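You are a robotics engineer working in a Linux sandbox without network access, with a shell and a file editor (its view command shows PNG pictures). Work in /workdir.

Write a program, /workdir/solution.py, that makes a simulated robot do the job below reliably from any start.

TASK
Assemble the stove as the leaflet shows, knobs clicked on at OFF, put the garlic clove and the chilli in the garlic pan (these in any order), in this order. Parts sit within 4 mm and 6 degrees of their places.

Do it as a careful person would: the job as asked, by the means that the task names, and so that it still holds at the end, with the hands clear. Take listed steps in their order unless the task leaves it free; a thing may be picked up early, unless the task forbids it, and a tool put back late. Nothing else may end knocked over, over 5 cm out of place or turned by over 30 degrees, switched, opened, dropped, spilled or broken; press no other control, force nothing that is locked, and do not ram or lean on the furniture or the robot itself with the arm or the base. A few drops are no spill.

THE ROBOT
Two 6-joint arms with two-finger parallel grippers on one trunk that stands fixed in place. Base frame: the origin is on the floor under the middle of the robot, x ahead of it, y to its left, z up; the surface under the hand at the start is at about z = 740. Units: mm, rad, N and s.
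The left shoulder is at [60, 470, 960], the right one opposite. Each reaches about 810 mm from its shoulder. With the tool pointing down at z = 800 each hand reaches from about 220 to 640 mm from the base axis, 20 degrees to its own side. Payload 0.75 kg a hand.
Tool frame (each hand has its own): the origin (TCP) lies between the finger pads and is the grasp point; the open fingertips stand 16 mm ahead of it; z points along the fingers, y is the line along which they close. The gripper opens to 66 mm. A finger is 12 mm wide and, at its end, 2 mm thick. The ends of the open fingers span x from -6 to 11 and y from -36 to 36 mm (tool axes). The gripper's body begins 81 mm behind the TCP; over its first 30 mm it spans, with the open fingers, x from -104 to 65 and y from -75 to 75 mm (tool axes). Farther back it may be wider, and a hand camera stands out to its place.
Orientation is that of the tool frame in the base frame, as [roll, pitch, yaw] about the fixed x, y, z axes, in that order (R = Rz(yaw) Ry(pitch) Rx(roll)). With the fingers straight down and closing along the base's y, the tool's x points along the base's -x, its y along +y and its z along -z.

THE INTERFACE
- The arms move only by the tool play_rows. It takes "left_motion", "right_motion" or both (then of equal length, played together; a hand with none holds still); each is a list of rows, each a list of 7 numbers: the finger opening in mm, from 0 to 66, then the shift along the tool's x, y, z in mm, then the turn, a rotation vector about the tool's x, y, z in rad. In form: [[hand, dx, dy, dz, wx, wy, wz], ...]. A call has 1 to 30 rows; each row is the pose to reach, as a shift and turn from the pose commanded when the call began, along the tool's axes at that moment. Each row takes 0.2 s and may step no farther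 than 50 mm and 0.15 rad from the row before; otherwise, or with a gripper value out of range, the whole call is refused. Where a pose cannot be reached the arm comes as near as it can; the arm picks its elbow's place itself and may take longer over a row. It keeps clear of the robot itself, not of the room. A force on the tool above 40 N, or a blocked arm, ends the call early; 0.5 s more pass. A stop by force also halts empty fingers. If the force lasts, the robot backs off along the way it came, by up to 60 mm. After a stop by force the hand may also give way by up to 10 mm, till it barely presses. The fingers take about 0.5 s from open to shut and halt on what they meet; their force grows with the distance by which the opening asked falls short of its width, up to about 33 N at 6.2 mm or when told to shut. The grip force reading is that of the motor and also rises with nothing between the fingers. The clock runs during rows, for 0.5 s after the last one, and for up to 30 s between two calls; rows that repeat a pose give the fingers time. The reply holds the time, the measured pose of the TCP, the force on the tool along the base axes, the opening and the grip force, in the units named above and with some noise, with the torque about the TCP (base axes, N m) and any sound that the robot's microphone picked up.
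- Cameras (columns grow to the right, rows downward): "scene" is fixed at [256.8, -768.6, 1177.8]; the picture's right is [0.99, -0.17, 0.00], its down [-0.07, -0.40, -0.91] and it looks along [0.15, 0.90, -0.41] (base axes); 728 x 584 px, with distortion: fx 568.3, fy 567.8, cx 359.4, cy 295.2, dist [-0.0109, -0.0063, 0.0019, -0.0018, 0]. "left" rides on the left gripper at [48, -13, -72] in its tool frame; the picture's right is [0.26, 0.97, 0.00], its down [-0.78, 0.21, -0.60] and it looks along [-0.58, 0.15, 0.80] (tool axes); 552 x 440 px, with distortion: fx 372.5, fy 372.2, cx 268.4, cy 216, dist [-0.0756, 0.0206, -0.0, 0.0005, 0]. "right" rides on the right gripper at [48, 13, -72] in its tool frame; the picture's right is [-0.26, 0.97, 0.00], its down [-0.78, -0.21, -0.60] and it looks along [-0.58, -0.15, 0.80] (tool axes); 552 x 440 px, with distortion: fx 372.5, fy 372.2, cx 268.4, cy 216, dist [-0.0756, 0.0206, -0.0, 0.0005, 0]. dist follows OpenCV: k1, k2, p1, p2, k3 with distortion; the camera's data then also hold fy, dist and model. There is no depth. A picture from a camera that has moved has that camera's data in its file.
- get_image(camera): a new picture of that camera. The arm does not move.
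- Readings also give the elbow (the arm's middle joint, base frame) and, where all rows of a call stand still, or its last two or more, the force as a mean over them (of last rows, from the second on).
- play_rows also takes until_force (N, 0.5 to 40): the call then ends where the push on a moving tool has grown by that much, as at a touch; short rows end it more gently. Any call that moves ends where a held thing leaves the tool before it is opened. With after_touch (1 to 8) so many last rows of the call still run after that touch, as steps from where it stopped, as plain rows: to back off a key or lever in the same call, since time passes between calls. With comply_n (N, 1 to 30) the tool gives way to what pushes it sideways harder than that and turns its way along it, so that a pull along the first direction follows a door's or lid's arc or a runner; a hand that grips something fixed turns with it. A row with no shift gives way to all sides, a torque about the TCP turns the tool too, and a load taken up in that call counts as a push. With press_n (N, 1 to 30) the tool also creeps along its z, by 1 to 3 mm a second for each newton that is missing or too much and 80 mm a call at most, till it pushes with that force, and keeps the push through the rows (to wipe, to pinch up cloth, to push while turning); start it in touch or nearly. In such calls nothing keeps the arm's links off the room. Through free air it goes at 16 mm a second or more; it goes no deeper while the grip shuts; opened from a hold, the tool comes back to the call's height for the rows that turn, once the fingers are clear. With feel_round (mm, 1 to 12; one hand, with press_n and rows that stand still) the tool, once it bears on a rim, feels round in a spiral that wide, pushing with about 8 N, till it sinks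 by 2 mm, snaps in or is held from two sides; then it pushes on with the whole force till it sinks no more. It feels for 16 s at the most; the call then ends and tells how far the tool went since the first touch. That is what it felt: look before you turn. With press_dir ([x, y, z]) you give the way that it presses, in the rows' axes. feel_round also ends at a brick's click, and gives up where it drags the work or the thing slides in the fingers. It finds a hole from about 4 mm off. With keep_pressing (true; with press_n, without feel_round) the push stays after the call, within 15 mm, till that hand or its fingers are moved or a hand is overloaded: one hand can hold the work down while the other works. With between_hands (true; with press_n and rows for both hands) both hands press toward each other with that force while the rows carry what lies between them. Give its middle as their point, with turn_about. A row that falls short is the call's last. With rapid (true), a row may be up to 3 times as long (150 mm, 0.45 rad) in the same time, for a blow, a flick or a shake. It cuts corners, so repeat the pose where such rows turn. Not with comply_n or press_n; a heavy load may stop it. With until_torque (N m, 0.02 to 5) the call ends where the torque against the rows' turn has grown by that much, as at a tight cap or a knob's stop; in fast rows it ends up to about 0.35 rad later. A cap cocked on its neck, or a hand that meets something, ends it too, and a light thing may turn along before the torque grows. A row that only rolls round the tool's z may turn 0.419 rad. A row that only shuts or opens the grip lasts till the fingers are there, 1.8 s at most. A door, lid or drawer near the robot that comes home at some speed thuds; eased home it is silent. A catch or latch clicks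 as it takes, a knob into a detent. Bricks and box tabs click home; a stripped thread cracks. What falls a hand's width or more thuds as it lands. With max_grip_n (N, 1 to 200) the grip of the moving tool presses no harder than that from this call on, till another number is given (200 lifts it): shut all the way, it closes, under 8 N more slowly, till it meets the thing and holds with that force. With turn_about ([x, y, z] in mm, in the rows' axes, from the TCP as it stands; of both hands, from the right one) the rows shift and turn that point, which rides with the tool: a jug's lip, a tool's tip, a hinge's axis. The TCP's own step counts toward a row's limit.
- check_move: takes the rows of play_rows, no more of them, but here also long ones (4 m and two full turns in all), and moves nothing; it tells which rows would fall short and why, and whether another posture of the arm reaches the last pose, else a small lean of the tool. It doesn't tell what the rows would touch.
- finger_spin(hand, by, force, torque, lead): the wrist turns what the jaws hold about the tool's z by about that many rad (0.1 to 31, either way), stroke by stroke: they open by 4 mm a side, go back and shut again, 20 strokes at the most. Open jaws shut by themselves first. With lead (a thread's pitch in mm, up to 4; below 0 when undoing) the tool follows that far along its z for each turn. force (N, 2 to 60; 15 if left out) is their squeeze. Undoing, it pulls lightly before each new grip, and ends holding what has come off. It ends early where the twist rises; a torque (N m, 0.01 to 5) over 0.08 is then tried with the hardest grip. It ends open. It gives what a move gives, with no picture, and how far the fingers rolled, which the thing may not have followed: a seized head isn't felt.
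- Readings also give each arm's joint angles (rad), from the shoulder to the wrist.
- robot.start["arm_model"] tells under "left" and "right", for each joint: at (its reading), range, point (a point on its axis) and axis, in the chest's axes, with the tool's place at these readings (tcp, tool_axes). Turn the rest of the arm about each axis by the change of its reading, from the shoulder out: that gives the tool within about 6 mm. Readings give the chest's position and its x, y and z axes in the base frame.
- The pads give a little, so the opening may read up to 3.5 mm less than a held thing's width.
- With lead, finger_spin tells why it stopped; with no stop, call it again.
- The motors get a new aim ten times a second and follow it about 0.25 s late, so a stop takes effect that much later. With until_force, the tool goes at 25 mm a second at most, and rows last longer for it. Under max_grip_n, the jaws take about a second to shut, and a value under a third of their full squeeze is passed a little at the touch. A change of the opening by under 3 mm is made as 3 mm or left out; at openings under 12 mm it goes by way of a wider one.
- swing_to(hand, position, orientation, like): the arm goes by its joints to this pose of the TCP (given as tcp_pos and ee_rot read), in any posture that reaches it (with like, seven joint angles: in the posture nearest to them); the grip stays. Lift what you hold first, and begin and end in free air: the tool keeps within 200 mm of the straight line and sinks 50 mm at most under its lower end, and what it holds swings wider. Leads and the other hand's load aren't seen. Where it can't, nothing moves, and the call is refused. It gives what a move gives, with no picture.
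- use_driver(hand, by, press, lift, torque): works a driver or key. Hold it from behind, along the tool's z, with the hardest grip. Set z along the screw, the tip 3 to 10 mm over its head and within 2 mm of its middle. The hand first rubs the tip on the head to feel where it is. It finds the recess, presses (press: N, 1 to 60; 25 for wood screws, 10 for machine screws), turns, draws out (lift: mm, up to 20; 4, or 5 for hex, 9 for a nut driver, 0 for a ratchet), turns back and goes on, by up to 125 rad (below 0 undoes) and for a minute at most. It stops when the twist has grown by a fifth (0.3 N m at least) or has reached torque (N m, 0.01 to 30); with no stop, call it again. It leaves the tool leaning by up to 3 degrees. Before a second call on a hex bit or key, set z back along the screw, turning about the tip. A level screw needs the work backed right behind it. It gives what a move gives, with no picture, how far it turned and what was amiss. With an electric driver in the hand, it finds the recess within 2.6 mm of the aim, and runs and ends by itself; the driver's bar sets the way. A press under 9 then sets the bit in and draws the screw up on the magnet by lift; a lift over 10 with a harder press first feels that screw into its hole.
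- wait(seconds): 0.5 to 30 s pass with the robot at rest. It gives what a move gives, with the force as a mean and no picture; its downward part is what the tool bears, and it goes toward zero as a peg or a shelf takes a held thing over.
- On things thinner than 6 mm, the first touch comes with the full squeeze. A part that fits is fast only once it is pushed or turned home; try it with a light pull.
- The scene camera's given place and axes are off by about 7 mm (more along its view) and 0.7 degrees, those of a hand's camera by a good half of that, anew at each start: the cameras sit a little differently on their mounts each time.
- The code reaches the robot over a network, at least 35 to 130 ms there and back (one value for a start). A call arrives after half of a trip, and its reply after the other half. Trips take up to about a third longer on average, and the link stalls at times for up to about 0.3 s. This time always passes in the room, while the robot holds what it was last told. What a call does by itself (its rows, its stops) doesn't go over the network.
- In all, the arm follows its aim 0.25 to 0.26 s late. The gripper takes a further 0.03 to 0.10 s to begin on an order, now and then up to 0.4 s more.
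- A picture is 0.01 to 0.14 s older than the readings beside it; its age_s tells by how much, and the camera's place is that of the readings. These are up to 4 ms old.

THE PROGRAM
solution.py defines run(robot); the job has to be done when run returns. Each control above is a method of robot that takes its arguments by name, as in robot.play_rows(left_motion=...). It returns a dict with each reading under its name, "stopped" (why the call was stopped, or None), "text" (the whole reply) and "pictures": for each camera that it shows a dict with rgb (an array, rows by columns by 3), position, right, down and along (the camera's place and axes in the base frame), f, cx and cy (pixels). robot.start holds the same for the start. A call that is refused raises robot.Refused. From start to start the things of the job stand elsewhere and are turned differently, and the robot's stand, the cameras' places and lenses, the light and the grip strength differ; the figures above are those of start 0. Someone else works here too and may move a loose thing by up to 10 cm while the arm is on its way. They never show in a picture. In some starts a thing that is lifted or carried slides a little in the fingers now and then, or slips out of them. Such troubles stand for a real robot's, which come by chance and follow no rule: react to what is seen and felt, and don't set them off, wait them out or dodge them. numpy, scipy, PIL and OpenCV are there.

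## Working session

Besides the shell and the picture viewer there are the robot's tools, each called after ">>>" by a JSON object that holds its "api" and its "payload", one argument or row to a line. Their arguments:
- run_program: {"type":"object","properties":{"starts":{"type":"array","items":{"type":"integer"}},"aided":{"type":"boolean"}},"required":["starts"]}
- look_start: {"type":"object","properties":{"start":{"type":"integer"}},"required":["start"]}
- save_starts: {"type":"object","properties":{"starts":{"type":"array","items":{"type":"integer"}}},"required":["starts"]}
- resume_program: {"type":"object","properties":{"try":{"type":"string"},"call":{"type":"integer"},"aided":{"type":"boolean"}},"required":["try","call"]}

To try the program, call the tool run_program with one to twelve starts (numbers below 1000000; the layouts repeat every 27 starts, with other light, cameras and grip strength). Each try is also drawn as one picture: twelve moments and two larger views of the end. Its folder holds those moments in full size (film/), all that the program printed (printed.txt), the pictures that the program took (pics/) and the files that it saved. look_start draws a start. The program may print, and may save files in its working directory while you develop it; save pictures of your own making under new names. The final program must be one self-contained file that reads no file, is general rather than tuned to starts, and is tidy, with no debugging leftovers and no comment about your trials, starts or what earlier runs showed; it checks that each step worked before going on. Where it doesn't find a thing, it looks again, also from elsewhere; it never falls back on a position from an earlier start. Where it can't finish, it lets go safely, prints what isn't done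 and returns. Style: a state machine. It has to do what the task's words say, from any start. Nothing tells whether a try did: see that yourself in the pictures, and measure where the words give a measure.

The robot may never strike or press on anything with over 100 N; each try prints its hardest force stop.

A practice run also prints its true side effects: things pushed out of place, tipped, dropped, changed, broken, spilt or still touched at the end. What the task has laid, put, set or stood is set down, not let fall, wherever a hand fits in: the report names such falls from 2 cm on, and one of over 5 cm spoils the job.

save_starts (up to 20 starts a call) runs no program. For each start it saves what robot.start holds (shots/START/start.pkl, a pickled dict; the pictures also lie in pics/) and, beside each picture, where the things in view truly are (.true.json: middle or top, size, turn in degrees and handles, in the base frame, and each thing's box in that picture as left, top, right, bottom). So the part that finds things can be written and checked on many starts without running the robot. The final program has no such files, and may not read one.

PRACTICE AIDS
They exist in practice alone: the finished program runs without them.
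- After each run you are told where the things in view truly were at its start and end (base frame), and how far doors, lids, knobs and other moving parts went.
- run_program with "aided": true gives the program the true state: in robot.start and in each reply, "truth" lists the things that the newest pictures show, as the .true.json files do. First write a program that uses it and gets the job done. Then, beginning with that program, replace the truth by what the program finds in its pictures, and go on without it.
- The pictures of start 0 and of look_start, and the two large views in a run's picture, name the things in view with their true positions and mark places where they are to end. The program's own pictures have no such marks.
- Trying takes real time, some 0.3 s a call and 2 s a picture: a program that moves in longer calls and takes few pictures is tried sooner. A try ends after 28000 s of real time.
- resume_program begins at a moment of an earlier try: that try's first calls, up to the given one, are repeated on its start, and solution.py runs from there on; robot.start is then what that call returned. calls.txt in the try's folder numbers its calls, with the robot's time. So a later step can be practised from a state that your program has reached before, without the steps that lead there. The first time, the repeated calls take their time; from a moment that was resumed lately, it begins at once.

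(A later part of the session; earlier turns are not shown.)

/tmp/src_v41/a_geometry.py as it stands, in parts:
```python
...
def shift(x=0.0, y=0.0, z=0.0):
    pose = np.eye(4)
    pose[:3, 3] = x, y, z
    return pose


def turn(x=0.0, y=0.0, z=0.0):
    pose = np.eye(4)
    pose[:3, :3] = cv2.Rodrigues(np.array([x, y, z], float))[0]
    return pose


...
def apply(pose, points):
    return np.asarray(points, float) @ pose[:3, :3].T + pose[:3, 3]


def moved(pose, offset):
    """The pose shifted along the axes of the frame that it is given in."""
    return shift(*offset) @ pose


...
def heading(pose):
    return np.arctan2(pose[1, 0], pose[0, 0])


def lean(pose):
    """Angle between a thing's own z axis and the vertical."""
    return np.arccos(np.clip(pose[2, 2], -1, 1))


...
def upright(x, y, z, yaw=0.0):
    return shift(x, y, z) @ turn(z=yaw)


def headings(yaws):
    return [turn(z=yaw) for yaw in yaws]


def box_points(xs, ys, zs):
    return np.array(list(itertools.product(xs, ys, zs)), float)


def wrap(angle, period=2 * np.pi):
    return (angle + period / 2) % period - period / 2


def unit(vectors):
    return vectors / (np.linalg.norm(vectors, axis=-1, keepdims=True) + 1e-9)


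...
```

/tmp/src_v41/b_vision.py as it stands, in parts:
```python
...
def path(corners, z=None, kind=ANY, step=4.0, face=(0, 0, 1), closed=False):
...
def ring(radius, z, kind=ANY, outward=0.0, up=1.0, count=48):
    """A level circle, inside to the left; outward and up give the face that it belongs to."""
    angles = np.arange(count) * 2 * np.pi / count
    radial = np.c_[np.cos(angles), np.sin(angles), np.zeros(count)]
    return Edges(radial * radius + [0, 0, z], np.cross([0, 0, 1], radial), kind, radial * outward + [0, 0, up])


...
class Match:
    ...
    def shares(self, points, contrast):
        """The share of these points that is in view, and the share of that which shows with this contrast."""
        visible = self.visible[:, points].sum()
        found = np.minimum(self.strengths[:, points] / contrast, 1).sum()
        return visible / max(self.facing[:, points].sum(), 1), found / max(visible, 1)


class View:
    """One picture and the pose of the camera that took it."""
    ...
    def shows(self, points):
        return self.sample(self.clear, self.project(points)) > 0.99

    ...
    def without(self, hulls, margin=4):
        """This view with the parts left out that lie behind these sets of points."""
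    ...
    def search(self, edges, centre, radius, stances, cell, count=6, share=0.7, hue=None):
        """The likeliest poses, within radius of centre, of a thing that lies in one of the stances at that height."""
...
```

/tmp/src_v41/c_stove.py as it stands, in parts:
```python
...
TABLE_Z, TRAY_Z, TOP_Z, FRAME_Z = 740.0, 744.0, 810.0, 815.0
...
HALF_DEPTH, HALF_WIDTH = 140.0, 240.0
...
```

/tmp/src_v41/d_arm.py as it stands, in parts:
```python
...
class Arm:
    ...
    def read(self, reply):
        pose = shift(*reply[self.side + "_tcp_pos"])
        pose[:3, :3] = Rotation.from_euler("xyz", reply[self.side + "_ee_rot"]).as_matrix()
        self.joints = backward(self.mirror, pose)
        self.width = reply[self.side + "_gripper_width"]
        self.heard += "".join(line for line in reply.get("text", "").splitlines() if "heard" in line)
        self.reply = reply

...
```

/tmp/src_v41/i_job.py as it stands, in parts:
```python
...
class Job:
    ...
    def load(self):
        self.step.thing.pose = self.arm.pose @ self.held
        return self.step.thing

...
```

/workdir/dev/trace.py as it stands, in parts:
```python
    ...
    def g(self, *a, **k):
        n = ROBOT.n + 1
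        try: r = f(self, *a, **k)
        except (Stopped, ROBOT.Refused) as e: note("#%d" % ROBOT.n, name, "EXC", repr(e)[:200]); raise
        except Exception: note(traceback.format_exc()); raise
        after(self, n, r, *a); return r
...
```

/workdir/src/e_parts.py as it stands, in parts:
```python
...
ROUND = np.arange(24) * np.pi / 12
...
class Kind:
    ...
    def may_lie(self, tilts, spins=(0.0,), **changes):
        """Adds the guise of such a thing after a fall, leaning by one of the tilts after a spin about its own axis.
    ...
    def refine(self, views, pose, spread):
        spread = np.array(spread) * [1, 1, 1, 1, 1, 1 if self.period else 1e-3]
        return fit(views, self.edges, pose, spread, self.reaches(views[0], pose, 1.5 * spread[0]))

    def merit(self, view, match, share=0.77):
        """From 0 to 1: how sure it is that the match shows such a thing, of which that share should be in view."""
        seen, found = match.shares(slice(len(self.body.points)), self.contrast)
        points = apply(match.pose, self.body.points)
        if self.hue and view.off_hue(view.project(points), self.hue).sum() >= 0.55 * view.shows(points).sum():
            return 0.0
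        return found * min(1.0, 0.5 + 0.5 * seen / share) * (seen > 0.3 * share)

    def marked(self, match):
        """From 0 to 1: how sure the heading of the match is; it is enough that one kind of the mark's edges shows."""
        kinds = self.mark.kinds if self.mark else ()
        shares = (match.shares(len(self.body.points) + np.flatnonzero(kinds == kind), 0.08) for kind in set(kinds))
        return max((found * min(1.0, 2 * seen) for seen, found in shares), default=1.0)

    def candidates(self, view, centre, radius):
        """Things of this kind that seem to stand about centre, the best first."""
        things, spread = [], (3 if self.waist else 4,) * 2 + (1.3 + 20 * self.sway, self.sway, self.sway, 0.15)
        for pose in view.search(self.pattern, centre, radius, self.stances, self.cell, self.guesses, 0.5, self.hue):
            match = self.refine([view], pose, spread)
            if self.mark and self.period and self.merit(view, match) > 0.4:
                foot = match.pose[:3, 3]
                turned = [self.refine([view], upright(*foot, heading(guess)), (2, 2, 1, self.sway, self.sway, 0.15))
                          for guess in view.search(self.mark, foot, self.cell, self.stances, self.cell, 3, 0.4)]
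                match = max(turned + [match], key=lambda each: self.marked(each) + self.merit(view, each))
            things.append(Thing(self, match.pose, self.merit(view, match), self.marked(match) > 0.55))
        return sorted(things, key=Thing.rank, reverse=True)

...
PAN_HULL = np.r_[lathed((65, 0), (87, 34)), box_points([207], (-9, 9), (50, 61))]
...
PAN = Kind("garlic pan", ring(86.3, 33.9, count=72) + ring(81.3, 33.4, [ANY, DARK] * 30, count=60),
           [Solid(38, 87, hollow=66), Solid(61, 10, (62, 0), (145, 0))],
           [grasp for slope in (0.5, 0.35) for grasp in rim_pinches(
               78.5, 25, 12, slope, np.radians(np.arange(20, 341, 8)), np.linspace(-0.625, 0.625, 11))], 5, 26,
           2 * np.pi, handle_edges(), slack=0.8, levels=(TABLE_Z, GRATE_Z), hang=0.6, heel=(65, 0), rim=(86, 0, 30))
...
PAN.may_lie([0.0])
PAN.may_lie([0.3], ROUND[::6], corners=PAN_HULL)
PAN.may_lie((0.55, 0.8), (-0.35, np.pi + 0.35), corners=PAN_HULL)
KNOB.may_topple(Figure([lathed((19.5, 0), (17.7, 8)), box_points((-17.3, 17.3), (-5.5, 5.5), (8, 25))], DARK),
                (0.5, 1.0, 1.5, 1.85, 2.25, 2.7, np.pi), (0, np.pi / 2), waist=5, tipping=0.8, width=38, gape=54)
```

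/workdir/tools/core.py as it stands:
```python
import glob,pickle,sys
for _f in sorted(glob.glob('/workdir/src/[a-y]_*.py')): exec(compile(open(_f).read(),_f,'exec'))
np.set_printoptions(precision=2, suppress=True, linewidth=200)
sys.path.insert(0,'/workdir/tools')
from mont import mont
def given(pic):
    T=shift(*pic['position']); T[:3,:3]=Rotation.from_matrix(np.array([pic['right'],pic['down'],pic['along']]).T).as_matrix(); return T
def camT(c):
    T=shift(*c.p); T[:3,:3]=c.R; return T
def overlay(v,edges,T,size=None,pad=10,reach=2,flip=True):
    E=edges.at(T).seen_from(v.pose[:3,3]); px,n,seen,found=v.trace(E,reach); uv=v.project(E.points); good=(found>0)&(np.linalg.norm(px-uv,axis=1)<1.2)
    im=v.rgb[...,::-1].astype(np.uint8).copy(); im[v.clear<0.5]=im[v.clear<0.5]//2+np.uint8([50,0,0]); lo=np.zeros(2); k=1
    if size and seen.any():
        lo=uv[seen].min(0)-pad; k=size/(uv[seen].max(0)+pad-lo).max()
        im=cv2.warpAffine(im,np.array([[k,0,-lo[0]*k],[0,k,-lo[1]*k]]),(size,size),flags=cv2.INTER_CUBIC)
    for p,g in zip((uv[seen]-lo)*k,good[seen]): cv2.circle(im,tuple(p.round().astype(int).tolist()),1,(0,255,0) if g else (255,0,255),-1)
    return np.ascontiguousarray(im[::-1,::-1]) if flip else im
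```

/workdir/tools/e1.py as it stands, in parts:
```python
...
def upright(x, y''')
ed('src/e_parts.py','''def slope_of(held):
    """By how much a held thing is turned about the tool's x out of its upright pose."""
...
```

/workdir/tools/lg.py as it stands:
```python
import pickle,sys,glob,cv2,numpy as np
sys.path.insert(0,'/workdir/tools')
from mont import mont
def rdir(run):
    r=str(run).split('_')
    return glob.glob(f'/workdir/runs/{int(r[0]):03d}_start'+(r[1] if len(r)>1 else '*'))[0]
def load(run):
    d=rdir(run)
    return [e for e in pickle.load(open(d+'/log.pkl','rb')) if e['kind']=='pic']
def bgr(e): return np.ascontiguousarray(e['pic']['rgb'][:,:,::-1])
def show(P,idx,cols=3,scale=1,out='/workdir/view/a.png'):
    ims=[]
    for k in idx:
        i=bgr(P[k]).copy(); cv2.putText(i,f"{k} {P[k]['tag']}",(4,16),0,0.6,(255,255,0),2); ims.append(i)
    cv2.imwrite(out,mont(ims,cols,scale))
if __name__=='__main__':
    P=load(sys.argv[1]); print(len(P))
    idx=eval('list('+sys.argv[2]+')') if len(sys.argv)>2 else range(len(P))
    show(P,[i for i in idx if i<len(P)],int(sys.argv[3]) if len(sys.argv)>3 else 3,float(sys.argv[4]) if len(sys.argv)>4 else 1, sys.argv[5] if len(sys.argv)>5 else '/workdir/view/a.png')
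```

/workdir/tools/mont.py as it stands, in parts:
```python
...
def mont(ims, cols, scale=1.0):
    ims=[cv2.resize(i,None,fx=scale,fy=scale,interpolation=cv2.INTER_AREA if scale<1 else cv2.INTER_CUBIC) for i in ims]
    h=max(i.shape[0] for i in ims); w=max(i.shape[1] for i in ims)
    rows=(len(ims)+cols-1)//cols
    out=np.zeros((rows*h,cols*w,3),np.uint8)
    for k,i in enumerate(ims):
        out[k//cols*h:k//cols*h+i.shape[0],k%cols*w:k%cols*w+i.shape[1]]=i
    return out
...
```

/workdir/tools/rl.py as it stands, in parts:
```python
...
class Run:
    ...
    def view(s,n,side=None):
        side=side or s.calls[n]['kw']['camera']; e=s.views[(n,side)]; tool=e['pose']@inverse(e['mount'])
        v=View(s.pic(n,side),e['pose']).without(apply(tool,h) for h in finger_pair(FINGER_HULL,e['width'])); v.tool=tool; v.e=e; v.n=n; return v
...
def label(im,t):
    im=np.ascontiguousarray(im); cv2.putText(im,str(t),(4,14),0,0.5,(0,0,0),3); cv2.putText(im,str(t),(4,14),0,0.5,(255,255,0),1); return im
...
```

View /tmp/s.png

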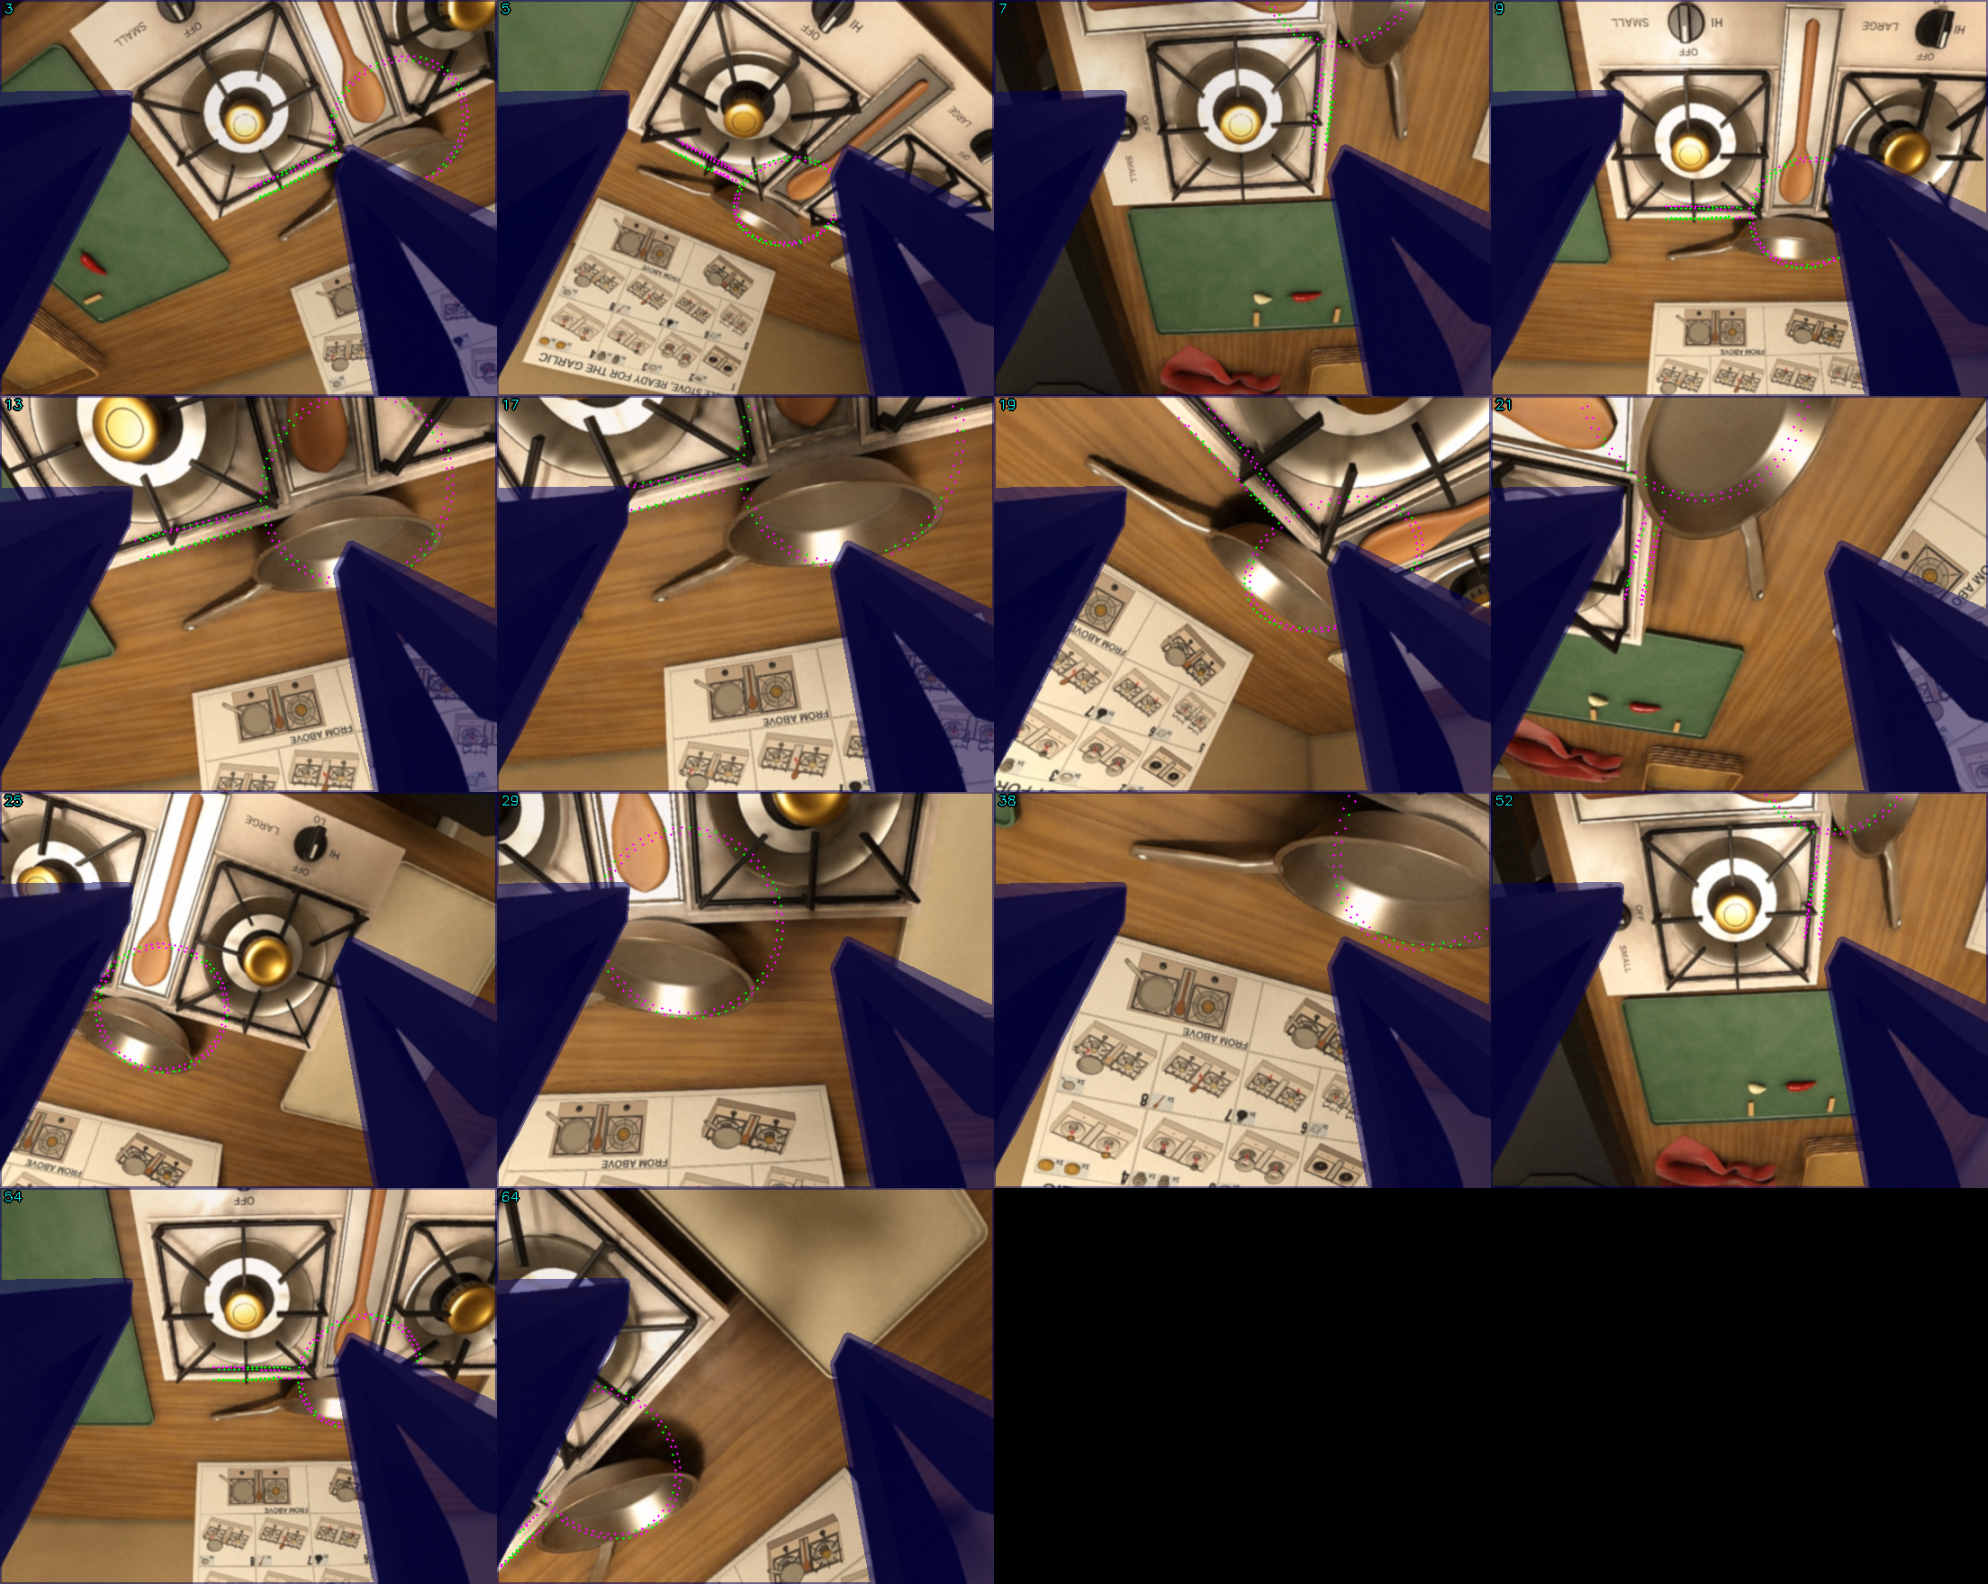

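```bash
cd /workdir/tools; cat > /tmp/leanpan.py <<'E'
import sys,time
sys.path.insert(0,'/workdir/tools')
from rl import *
def guise(tilts,spins,count,**ch):
    PAN.may_lie([0.0],corners=PAN_HULL,**ch); g=PAN.guises[-1]; g.stances=[]
    for tilt,spin in itertools.product(tilts,spins):
        pose=turn(x=tilt)@turn(z=spin)@shift(z=-30); pose[2,3]-=apply(pose,g.corners)[:,2].min()
        g.stances+=[y@pose for y in headings(np.linspace(0,2*np.pi,count(tilt),endpoint=False))]
    return g
V=[]
for name in ('52_6','53_6'):
    r=Run(name); V+=[r.view(n) for n,s in sorted(r.views) if s=='left' and (n>614 or name=='53_6')]
v=[v for v in V if v.n==623][0]; g=guise([0.7],(-0.35,np.pi+0.35),lambda t:159)
T=g.candidates(v,(160,0,TABLE_Z),130)[0].pose
V=[v for v in V if v.shows(apply(T,PAN.body.points)).mean()>0.5]
T=g.refine(V,T,(3,3,3,.05,.05,.1)).pose
V=[v for k,v in enumerate(V) if all(np.linalg.norm(v.pose[:3,3]-w.pose[:3,3])>25 for w in V[:k])]
print(T[:3,3],np.degrees(lean(T)),'spin',np.arctan2(T[2,0],T[2,1]))
pickle.dump((T,V),open('/tmp/panviews.pkl','wb'))
ims=[]
for v in V:
    m=g.refine([v],T,(3,3,3,.05,.05,.1)); 
    print(v.n,v.pose[:3,3],'merit %.2f marked %.2f'%(g.merit(v,m),g.marked(m)),np.round(m.shares(slice(132),0.03),2),np.round(m.shares(slice(72),0.03),2),np.round(m.shares(slice(72,132),0.03),2))
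    ims.append(label(overlay(v,PAN.edges,m.pose,400,flip=False),v.n))
cv2.imwrite('/tmp/s.png',mont(ims,5,1))
E
python3 /tmp/leanpan.py
```

```text
[180.85   7.43 779.64] 40.71799625169255 spin -2.5804623175811847
621 [  10.73  -61.99 1058.05] merit 0.69 marked 0.88 [0.58 0.79] [0.6  0.86] [0.55 0.69]
623 [  61.7  -123.04 1061.76] merit 0.85 marked 0.73 [1.   0.85] [1.   0.94] [1.   0.73]
625 [  55.25  -32.8  1060.07] merit 0.57 marked 0.16 [0.61 0.64] [0.6  0.79] [0.62 0.46]
627 [-161.84 -247.15 1140.95] merit 0.77 marked 0.00 [1.   0.77] [1.   0.96] [1.   0.55]
631 [ -35.43 -213.46 1056.98] merit 0.68 marked 0.62 [0.92 0.68] [0.89 0.86] [0.95 0.47]
639 [ -69.38 -273.65 1002.92] merit 0.00 marked 0.00 [0. 0.] [0. 0.] [0. 0.]
643 [ -90.34  -99.71 1197.51] merit 0.73 marked 0.60 [0.83 0.73] [0.82 0.81] [0.85 0.64]
647 [  36.6   -50.96 1086.61] merit 0.79 marked 0.84 [0.83 0.79] [0.83 0.85] [0.83 0.72]
656 [ -60.46   90.58 1204.87] merit 0.77 marked 0.77 [1.   0.77] [1.  0.9] [1.   0.61]
658 [  69.63   63.01 1095.45] merit 0.79 marked 0.00 [0.71 0.82] [0.71 0.98] [0.72 0.63]
669 [ 159.1    72.   1037.75] merit 0.67 marked 0.81 [0.52 0.8 ] [0.53 0.84] [0.52 0.74]
686 [  38.84 -160.59 1049.94] merit 0.76 marked 0.82 [1.   0.76] [1.   0.93] [1.   0.56]
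692 [ -22.62 -133.07 1062.51] merit 0.78 marked 0.80 [1.   0.78] [1.   0.94] [1.  0.6]
697 [ 153.11  170.6  1056.91] merit 0.70 marked 0.00 [0.52 0.83] [0.53 0.95] [0.52 0.69]
701 [ -49.19   54.18 1063.47] merit 0.00 marked 0.00 [0. 0.] [0. 0.] [0. 0.]
706 [  46.05  129.62 1067.3 ] merit 0.75 marked 0.67 [0.64 0.82] [0.64 0.93] [0.65 0.68]
712 [ 100.28  261.62 1100.74] merit 0.78 marked 0.85 [1.   0.78] [1.   0.92] [1.   0.62]
9 [-126.55  -91.98 1190.6 ] merit 0.70 marked 0.80 [0.83 0.7 ] [0.82 0.79] [0.85 0.6 ]
19 [  36.6  -208.62 1010.51] merit 0.78 marked 0.88 [0.84 0.78] [0.83 0.96] [0.85 0.57]
25 [ -43.15   33.59 1203.64] merit 0.79 marked 0.00 [0.82 0.79] [0.81 0.9 ] [0.83 0.66]
38 [  80.93 -135.62 1011.35] merit 0.77 marked 0.76 [0.82 0.77] [0.81 0.92] [0.83 0.59]
54 [-122.49 -131.08 1173.65] merit 0.59 marked 0.79 [0.52 0.71] [0.51 0.78] [0.52 0.63]
```

View /tmp/s.png

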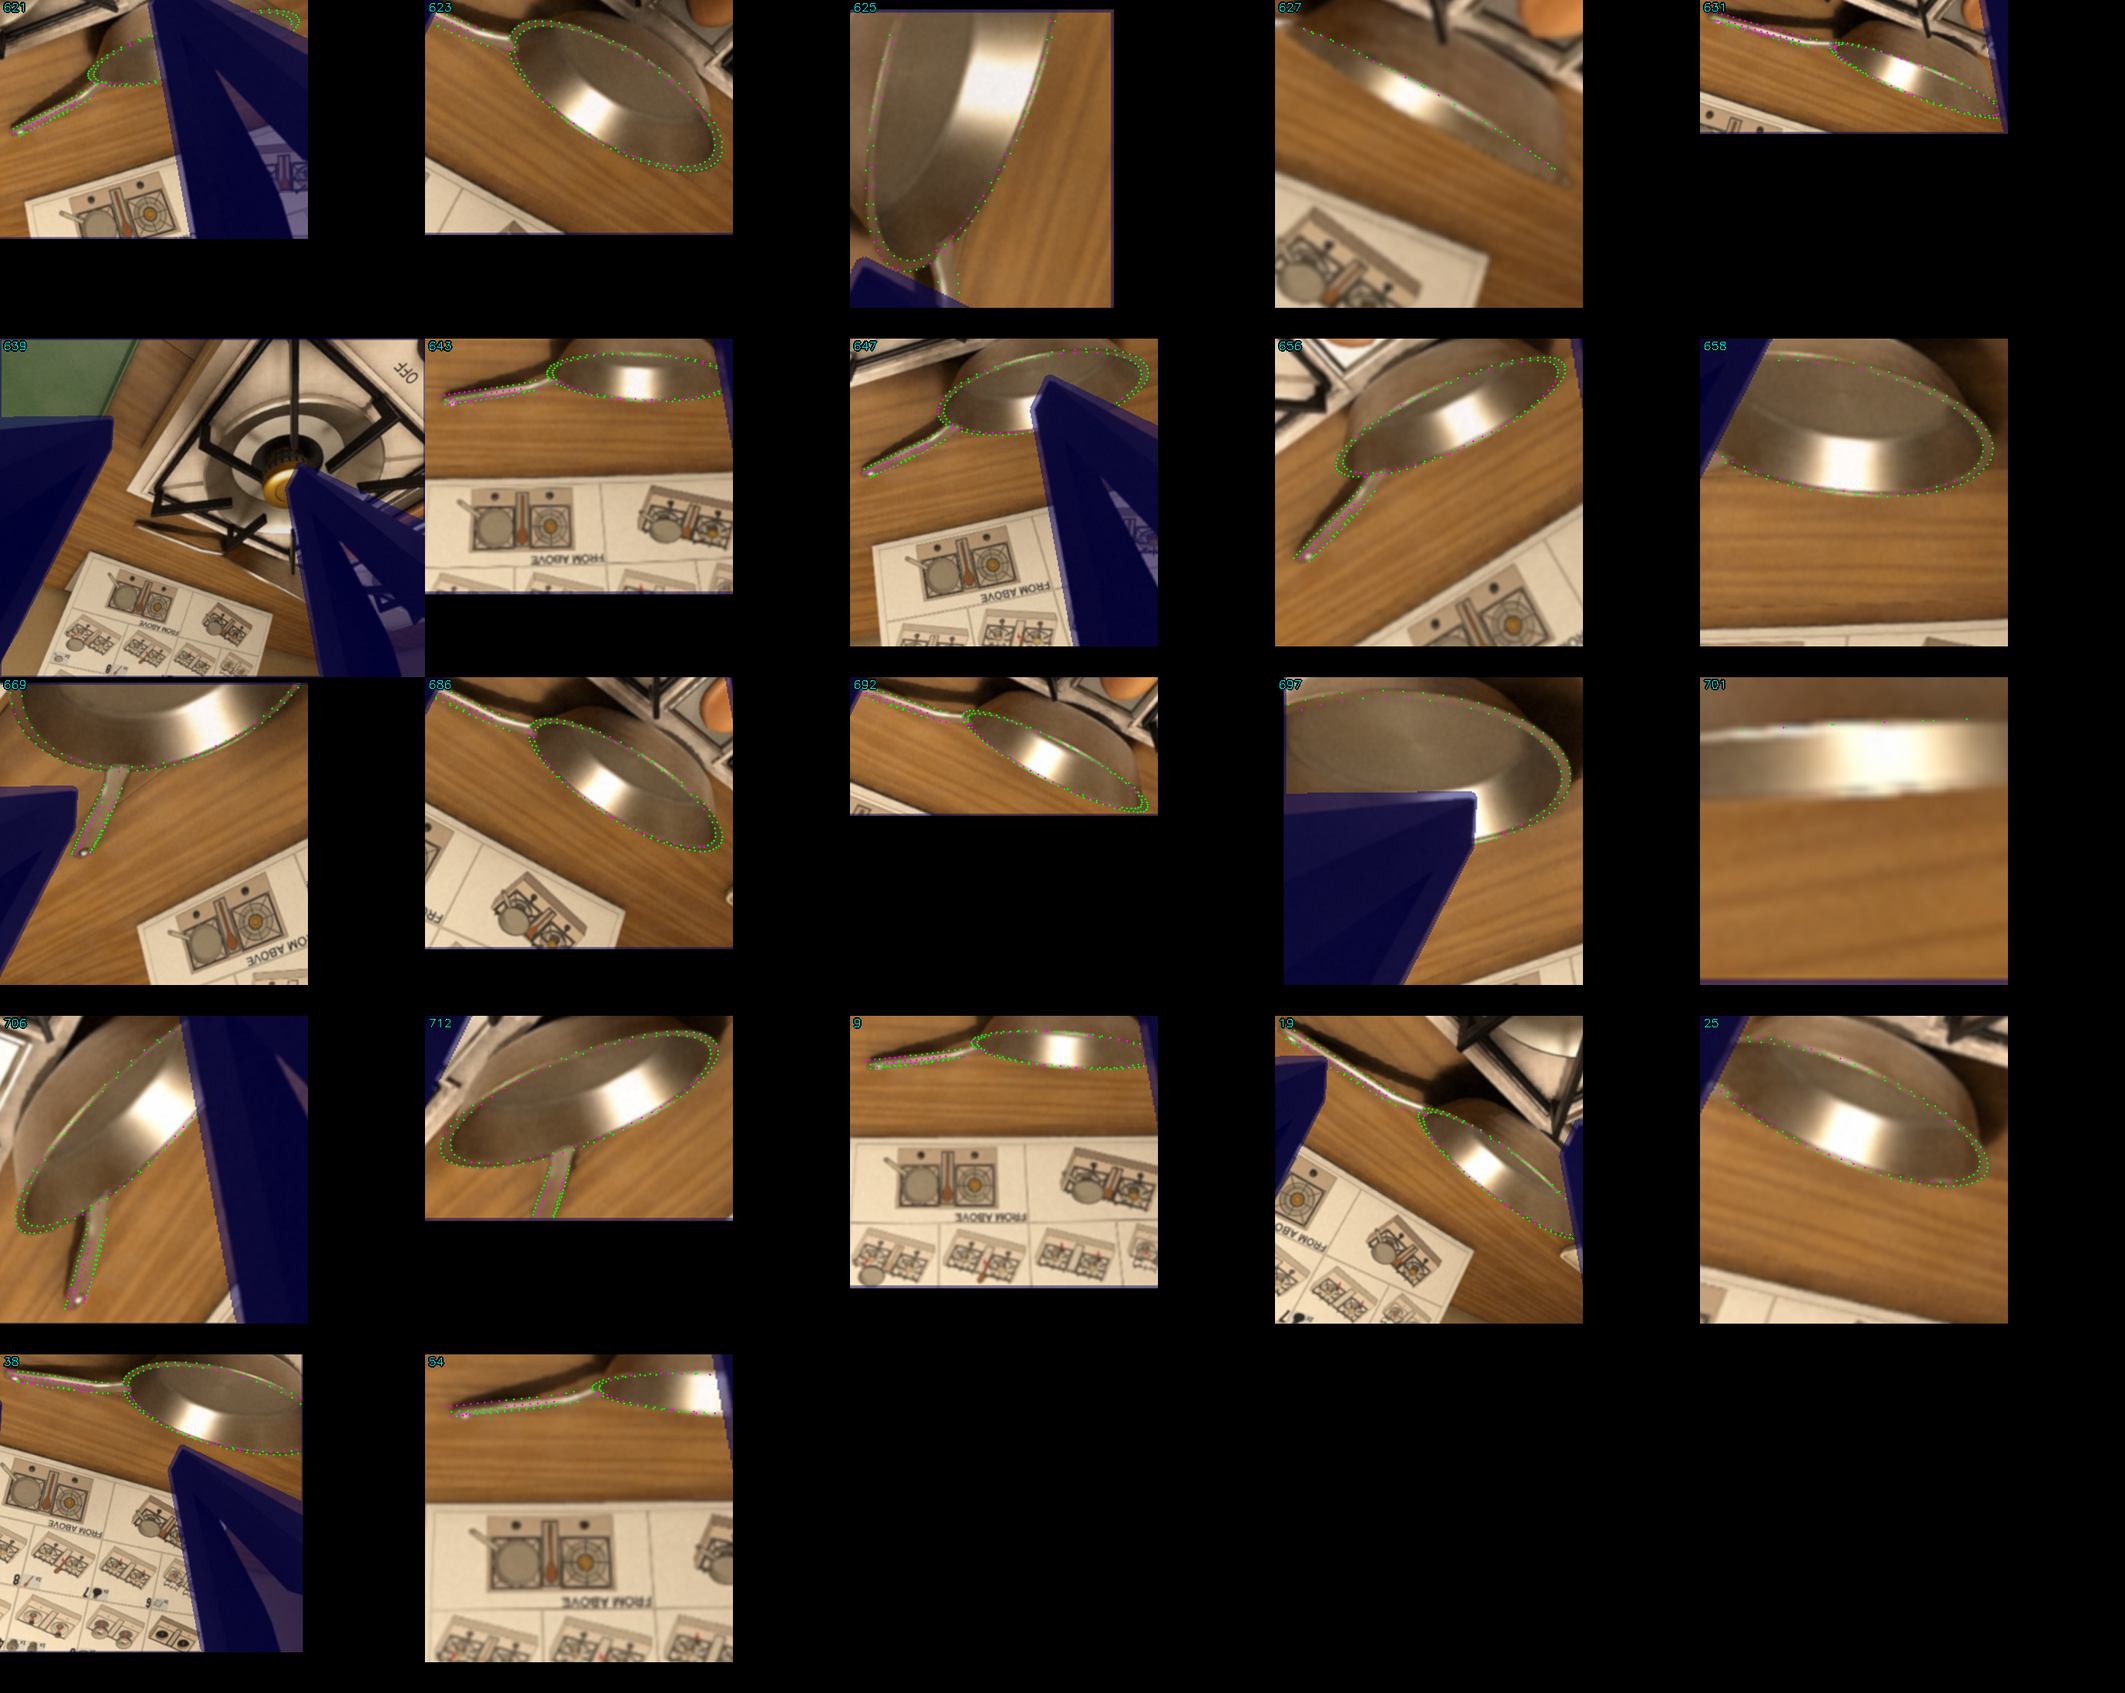

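```bash
cd /workdir/tools; cat > /tmp/lean2.py <<'E'
import sys,time
sys.path.insert(0,'/workdir/tools')
from rl import *
T,V=pickle.load(open('/tmp/panviews.pkl','rb'))
def guise(tilts,spins,count,**ch):
    PAN.may_lie([0.0],corners=PAN_HULL,**ch); g=PAN.guises[-1]; g.stances=[]
    for tilt,spin in itertools.product(tilts,spins):
        pose=turn(x=tilt)@turn(z=spin)@shift(z=-30); pose[2,3]-=apply(pose,g.corners)[:,2].min()
        g.stances+=[y@pose for y in headings(np.linspace(0,2*np.pi,count(tilt),endpoint=False))]
    return g
body=ring(86.3,33.9,count=72)+ring(81.3,33.4,count=36)
edges=body+PAN.mark
pat=ring(85,33.9,count=30)+PAN.mark[::5]
print(len(pat.points))
opt=eval(sys.argv[1])
g=guise(opt['tilts'],opt['spins'],lambda t:opt['n'],cell=opt['cell'],body=body,edges=edges,pattern=pat,guesses=opt.get('g',12))
def search_only(v):
    P=v.search(g.pattern,(160,0,TABLE_Z),130,g.stances,g.cell,g.guesses,0.5,None)
    d=[np.linalg.norm(apply(p,PAN.body.points)[:,None]-apply(T,PAN.body.points),axis=2).min(1).max() for p in P]
    return P,d
hits=0;t=time.time()
for v in V:
    if v.n in (639,701,627): continue
    P,d=search_only(v); k=int(np.argmin(d)) if d else -1
    m=g.refine([v],P[k],(opt.get('s',4),)*2+(3.7,.12,.12,.15)); e=np.linalg.norm(m.pose[:3,3]-T[:3,3]); hits+=e<10 and g.merit(v,m)>0.55
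    print(v.n,k,round(d[k]),'->',round(e),'%.2f %.2f'%(g.merit(v,m),g.marked(m)),end=' | ')
print('\n',opt,hits,'%.1f s/view'%((time.time()-t)/19))
E
(python3 /tmp/lean2.py "dict(tilts=(.45,.55,.65,.75,.85),spins=(-.45,np.pi+.45),n=60,cell=6)" &
python3 /tmp/lean2.py "dict(tilts=(.5,.65,.8),spins=(-.45,np.pi+.45),n=48,cell=9,s=7)"; wait)
```

```text
44
621 11 102 -> 120 0.26 0.05 | 623 8 95 -> 124 0.44 0.07 | 625 11 93 -> 57 0.26 0.29 | 631 5 42 -> 42 0.50 0.50 | 643 8 42 -> 35 0.35 0.68 | 647 6 49 -> 8 0.33 0.00 | 656 10 96 -> 57 0.34 0.62 | 658 10 24 -> 10 0.44 0.00 | 669 7 53 -> 43 0.07 0.14 | 686 10 42 -> 41 0.39 0.42 | 692 7 42 -> 41 0.43 0.41 | 697 2 43 -> 21 0.35 0.03 | 706 11 104 -> 111 0.32 0.18 | 712 4 57 -> 32 0.50 0.02 | 9 4 51 -> 48 0.44 0.53 | 19 7 56 -> 49 0.00 0.00 | 25 1 36 -> 16 0.48 0.00 | 38 9 15 -> 6 0.50 0.06 | 54 1 51 -> 50 0.26 0.71 | 
 {'tilts': (0.5, 0.65, 0.8), 'spins': (-0.45, 3.5915926535897933), 'n': 48, 'cell': 9, 's': 7} 0 0.7 s/view
44
621 1 117 -> 138 0.37 0.30 | 623 1 102 -> 86 0.31 0.22 | 625 2 93 -> 69 0.15 0.36 | 631 6 50 -> 41 0.49 0.40 | 643 3 39 -> 28 0.43 0.72 | 647 8 103 -> 114 0.32 0.10 | 656 10 35 -> 16 0.45 0.00 | 658 5 28 -> 11 0.52 0.04 | 669 1 46 -> 29 0.45 0.00 | 686 11 54 -> 46 0.46 0.41 | 692 7 51 -> 46 0.42 0.00 | 697 0 28 -> 16 0.42 0.00 | 706 9 133 -> 154 0.17 0.12 | 712 8 34 -> 25 0.35 0.82 | 9 4 37 -> 21 0.54 0.76 | 19 2 99 -> 118 0.50 0.00 | 25 1 36 -> 15 0.46 0.00 | 38 2 47 -> 42 0.50 0.39 | 54 1 57 -> 61 0.30 0.41 | 
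 {'tilts': (0.45, 0.55, 0.65, 0.75, 0.85), 'spins': (-0.45, 3.5915926535897933), 'n': 60, 'cell': 6} 0 1.3 s/view
```

```bash
cd /workdir/tools; python3 - <<'E'
s=open('/tmp/lean2.py').read()
s=s.replace("T,V=pickle","""src=open('/workdir/src/b_vision.py').read()
src=src.replace('''            patterns.append(pattern[(unit(pattern.faces)[:, 2] > 0.3) & (np.abs(pattern.directions[:, 2]) < 0.7)])
''','''            pattern = pattern[(unit(pattern.faces)[:, 2] > 0.3) & (np.abs(pattern.directions[:, 2]) < 0.7)]
            rays = pattern.points + centre - self.pose[:3, 3]
            pattern.directions = pattern.directions - rays * (pattern.directions / rays)[:, 2:]
            patterns.append(pattern)
''')
ns=dict(globals()); exec(src,ns); View.search=ns['View'].search
T,V=pickle""")
s=s.replace("def search_only(v):","""STV=box_points((-HALF_DEPTH,HALF_DEPTH),(-HALF_WIDTH,HALF_WIDTH),(TOP_Z,))
def search_only(v):
    if opt.get('mask'): v=v.without([STV])""")
open('/tmp/lean2.py','w').write(s)
E
(python3 /tmp/lean2.py "dict(tilts=(.45,.55,.65,.75,.85),spins=(-.45,np.pi+.45),n=60,cell=6)" &
python3 /tmp/lean2.py "dict(tilts=(.45,.55,.65,.75,.85),spins=(-.45,np.pi+.45),n=60,cell=6,mask=1)"; wait;  python3 /tmp/lean2.py "dict(tilts=(.45,.55,.65,.75,.85),spins=(-.45,np.pi+.45),n=120,cell=3.5)" &
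python3 /tmp/lean2.py "dict(tilts=(.45,.55,.65,.75,.85),spins=(-.45,np.pi+.45),n=120,cell=3.5,mask=1)"; wait)
```

```text
44
621 5 96 -> 98 0.00 0.00 | 623 0 7 -> 2 0.86 0.73 | 625 2 93 -> 69 0.15 0.36 | 631 6 11 -> 7 0.54 1.00 | 643 3 37 -> 20 0.44 0.74 | 647 8 33 -> 22 0.28 0.63 | 656 9 35 -> 16 0.45 0.00 | 658 1 28 -> 11 0.52 0.04 | 669 0 14 -> 6 0.58 0.66 | 686 5 9 -> 7 0.76 0.75 | 692 6 27 -> 14 0.00 0.00 | 697 0 33 -> 12 0.45 0.04 | 706 9 106 -> 112 0.36 0.00 | 712 3 52 -> 55 0.39 0.00 | 9 6 25 -> 17 0.00 0.00 | 19 4 42 -> 39 0.48 0.41 | 25 0 36 -> 15 0.46 0.00 | 38 4 9 -> 4 0.64 0.02 | 54 5 58 -> 57 0.20 0.47 | 
 {'tilts': (0.45, 0.55, 0.65, 0.75, 0.85), 'spins': (-0.45, 3.5915926535897933), 'n': 60, 'cell': 6} 4 1.3 s/view
44
621 4 39 -> 27 0.26 0.50 | 623 0 7 -> 2 0.86 0.73 | 625 8 39 -> 34 0.30 0.00 | 631 5 11 -> 7 0.54 1.00 | 643 1 37 -> 20 0.44 0.74 | 647 8 11 -> 1 0.81 0.00 | 656 0 37 -> 14 0.29 0.00 | 658 0 8 -> 2 0.78 0.00 | 669 0 14 -> 6 0.58 0.66 | 686 1 21 -> 14 0.41 0.77 | 692 4 27 -> 14 0.00 0.00 | 697 0 33 -> 12 0.45 0.04 | 706 0 11 -> 5 0.54 0.37 | 712 0 36 -> 30 0.51 0.00 | 9 6 25 -> 17 0.00 0.00 | 19 2 35 -> 14 0.53 0.40 | 25 0 36 -> 15 0.46 0.00 | 38 1 9 -> 4 0.64 0.02 | 54 2 35 -> 11 0.35 0.68 | 
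 {'tilts': (0.45, 0.55, 0.65, 0.75, 0.85), 'spins': (-0.45, 3.5915926535897933), 'n': 60, 'cell': 6, 'mask': 1} 5 1.3 s/view
44
621 5 133 -> 133 0.00 0.00 | 623 2 7 -> 1 0.88 0.47 | 625 9 40 -> 17 0.45 0.00 | 631 1 8 -> 3 0.77 0.58 | 643 0 23 -> 9 0.43 0.01 | 647 8 23 -> 8 0.46 0.55 | 656 6 24 -> 13 0.51 0.61 | 658 0 27 -> 12 0.53 0.00 | 669 4 12 -> 7 0.48 0.00 | 686 1 7 -> 0 0.85 0.59 | 692 7 8 -> 5 0.70 0.41 | 697 1 13 -> 5 0.72 0.00 | 706 10 59 -> 56 0.32 0.45 | 712 10 7 -> 2 0.79 0.06 | 9 2 23 -> 10 0.42 0.06 | 19 0 7 -> 3 0.81 0.57 | 25 0 25 -> 10 0.52 0.00 | 38 1 8 -> 5 0.65 0.02 | 54 4 8 -> 5 0.54 0.91 | 
 {'tilts': (0.45, 0.55, 0.65, 0.75, 0.85), 'spins': (-0.45, 3.5915926535897933), 'n': 120, 'cell': 3.5} 8 3.2 s/view
44
621 2 7 -> 0 0.76 0.88 | 623 0 7 -> 1 0.88 0.47 | 625 2 10 -> 2 0.65 0.00 | 631 1 8 -> 3 0.77 0.58 | 643 1 10 -> 4 0.68 0.03 | 647 1 7 -> 1 0.68 0.00 | 656 0 25 -> 16 0.55 0.66 | 658 0 9 -> 6 0.57 0.00 | 669 2 12 -> 7 0.48 0.00 | 686 0 7 -> 0 0.85 0.59 | 692 2 8 -> 5 0.70 0.41 | 697 3 6 -> 4 0.60 0.00 | 706 1 7 -> 4 0.67 0.04 | 712 4 7 -> 2 0.79 0.06 | 9 1 26 -> 12 0.49 0.78 | 19 0 7 -> 3 0.81 0.57 | 25 0 24 -> 9 0.56 0.00 | 38 1 8 -> 5 0.65 0.02 | 54 1 8 -> 5 0.54 0.91 | 
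 {'tilts': (0.45, 0.55, 0.65, 0.75, 0.85), 'spins': (-0.45, 3.5915926535897933), 'n': 120, 'cell': 3.5, 'mask': 1} 15 3.2 s/view
```

```bash
cd /workdir; cp /tmp/src_v41/f_scene.py src/f_scene.py; sed -n 1,12p src/c_stove.py; sed -n 40,66p src/c_stove.py; python3 - <<'E'
p='src/b_vision.py'; s=open(p).read()
s=s.replace('''            patterns.append(pattern[(unit(pattern.faces)[:, 2] > 0.3) & (np.abs(pattern.directions[:, 2]) < 0.7)])
''','''            pattern = pattern[(unit(pattern.faces)[:, 2] > 0.3) & (np.abs(pattern.directions[:, 2]) < 0.7)]
            rays = pattern.points + centre - self.pose[:3, 3]
            pattern.directions = pattern.directions - rays * pattern.directions[:, 2:] / rays[:, 2:]
            patterns.append(pattern)
''')
open(p,'w').write(s)
p='src/e_parts.py'; s=open(p).read()
s=s.replace('''                foot = match.pose[:3, 3]
                turned = [self.refine([view], upright(*foot, heading(guess)), (2, 2, 1, self.sway, self.sway, 0.15))
                          for guess in view.search(self.mark, foot, self.cell, self.stances, self.cell, 3, 0.4)]
''','''                foot, spins = match.pose[:3, 3], self.guises[0].stances
                spins = [moved(match.pose, -foot) @ turn(z=-heading(match.pose)) @ spin for spin in spins]
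                turned = [self.refine([view], moved(guess, foot - guess[:3, 3]), (2, 2, 1, self.sway, self.sway, 0.15))
                          for guess in view.search(self.mark, foot, self.cell, spins, self.cell, 3, 0.4)]
''')
s=s.replace('''PAN.may_lie([0.3], ROUND[::6], corners=PAN_HULL)
PAN.may_lie((0.55, 0.8), (-0.35, np.pi + 0.35), corners=PAN_HULL)
''','')
open(p,'w').write(s)
E
cd tools; cat > /tmp/lean3.py <<'E'
import sys,time
sys.path.insert(0,'/workdir/tools')
from rl import *
T,V=pickle.load(open('/tmp/panviews.pkl','rb'))
def guise(tilts,spins,count,**ch):
    PAN.may_lie([0.0],corners=PAN_HULL,**ch); g=PAN.guises[-1]; g.stances=[]
    for tilt,spin in itertools.product(tilts,spins):
        pose=turn(x=tilt)@turn(z=spin)@shift(z=-30); pose[2,3]-=apply(pose,g.corners)[:,2].min()
        g.stances+=[y@pose for y in headings(np.linspace(0,2*np.pi,count(tilt),endpoint=False))]
    return g
body=ring(86.3,33.9,count=72)+ring(81.3,33.4,count=36)
edges=body+PAN.mark
opt=eval(sys.argv[1])
pat=ring(86,33.9,count=40)
if opt.get('h'): pat=pat+PAN.mark[::5]
g=guise(opt['tilts'],opt['spins'],lambda t:round(1+opt['n']*np.sin(t)),cell=opt['cell'],body=body,edges=edges,pattern=pat,guesses=opt.get('g',12))
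STV=box_points((-HALF_DEPTH,HALF_DEPTH),(-HALF_WIDTH,HALF_WIDTH),(TOP_Z,))
hits=heads=0;t=time.time()
for v in V:
    if v.n in (639,701,627): continue
    C=[c for c in g.candidates(v.without([STV]),(160,0,TABLE_Z),130) if c.merit>0.55]
    e=[np.linalg.norm(c.pose[:3,3]-T[:3,3]) for c in C[:3]]
    k=int(np.argmin(e)) if e else -1; ok=k>=0 and e[k]<14; hits+=ok
    if k>=0: heads+=ok and C[k].headed and abs(wrap(heading(C[k].pose)-heading(T)))<0.15; print(v.n,k,'%.0f %.2f%s %.0f'%(e[k],C[k].merit,'' if C[k].headed else '?',np.degrees(wrap(heading(C[k].pose)-heading(T)))),end=' | ')
    else: print(v.n,'-',end=' | ')
print('\n',opt,len(g.stances),hits,heads,'%.1f s/view'%((time.time()-t)/19))
E
(python3 /tmp/lean3.py "dict(tilts=np.arange(.15,1,.1),spins=(0,),n=90,cell=3)" &
python3 /tmp/lean3.py "dict(tilts=np.arange(.15,1,.1),spins=(0,),n=60,cell=4)"; wait)
```

```text
# ---------------------------------------------------------------- the stove body and the hand

TABLE_Z, TRAY_Z, TOP_Z, FRAME_Z = 740.0, 744.0, 810.0, 815.0
HEAD_Z, BOWL_Z, CAP_Z, GRATE_Z = 784.6, 792.2, 821.8, 844.0
HALF_DEPTH, HALF_WIDTH = 140.0, 240.0
BURNER_X, SPINDLE_X, SIDE_Y = 35.0, -104.0, 130.0
PANEL = (-102.0, -195.0, TOP_Z)
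LARGE, SMALL = 1, -1



def circle(radius, z, count=16):
    return ring(radius, z, count=count).points


CORNERS = rectangle(HALF_DEPTH - 0.2, HALF_WIDTH - 0.2)
OUTLINE = joined(path([CORNERS[k], CORNERS[(k + 1) % 4]], TOP_Z, LIGHT, 6.0, face)
                 for k, face in enumerate([(0, 0.8, 1), (0, 0, 1), (0, -0.8, 1), (1, 0, 0.9)]))
WELL = path(circle(68.2, TOP_Z), kind=DARK, step=6.5, closed=True)
STOVE = OUTLINE + WELL.at(shift(BURNER_X, SIDE_Y)) + WELL.at(shift(BURNER_X, -SIDE_Y))

OPEN = 66.0
PADS_X, TIPS_Z = 1.8, 14.0
MOUNTS = {"left": from_vector(np.array([47.2, -12.65, -72.95, -0.5439, -0.4186, 1.2643])),
          "right": from_vector(np.array([47.1, 12.65, -72.25, -0.4483, -0.5823, 1.7593]))}
FINGER_OUTLINE = np.array([(12.0, 11.8, -6.4), (7.4, 1.2, 16.8), (-2.8, 0.9, 16.1), (-16.4, 4.5, -23.4)])
FINGER_HULL = np.r_[FINGER_OUTLINE, [(19, 28, -40), (19, 5, -40), (-23, 6, -42), (-23, 30, -42), (29, 7, -62),
                                     (29, 28, -62), (-28, 9, -75), (-28, 28, -75)]]


def finger_pair(points, opening):
    return [(points + [0, opening / 2, 0]) * [1, side, 1] for side in (1, -1)]


def finger_edges(opening):
    return joined(path(outline, kind=kind, step=1.6, face=(0.5, 0, -1))
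                  for outline, kind in zip(finger_pair(FINGER_OUTLINE, opening), (DARK, LIGHT)))
621 - | 623 0 1 0.63 -0 | 625 - | 631 - | 643 - | 647 - | 656 - | 658 0 7 0.56? 168 | 669 0 8 0.62 0 | 686 0 1 0.85 -6 | 692 - | 697 0 3 0.65? 169 | 706 - | 712 0 9 0.73 2 | 9 - | 19 0 50 0.57? 154 | 25 - | 38 0 6 0.62 0 | 54 - | 
 {'tilts': array([0.15, 0.25, 0.35, 0.45, 0.55, 0.65, 0.75, 0.85, 0.95]), 'spins': (0,), 'n': 60, 'cell': 4} 282 7 5 2.8 s/view
621 0 81 0.88? 55 | 623 0 4 0.68 -0 | 625 0 6 0.60? -3 | 631 - | 643 - | 647 0 1 0.68 1 | 656 - | 658 0 1 0.88? -143 | 669 0 6 0.75 1 | 686 - | 692 - | 697 0 4 0.70? 165 | 706 - | 712 0 9 0.74 2 | 9 - | 19 0 42 0.57? -40 | 25 - | 38 0 7 0.63 0 | 54 - | 
 {'tilts': array([0.15, 0.25, 0.35, 0.45, 0.55, 0.65, 0.75, 0.85, 0.95]), 'spins': (0,), 'n': 90, 'cell': 3} 417 8 5 4.3 s/view
```

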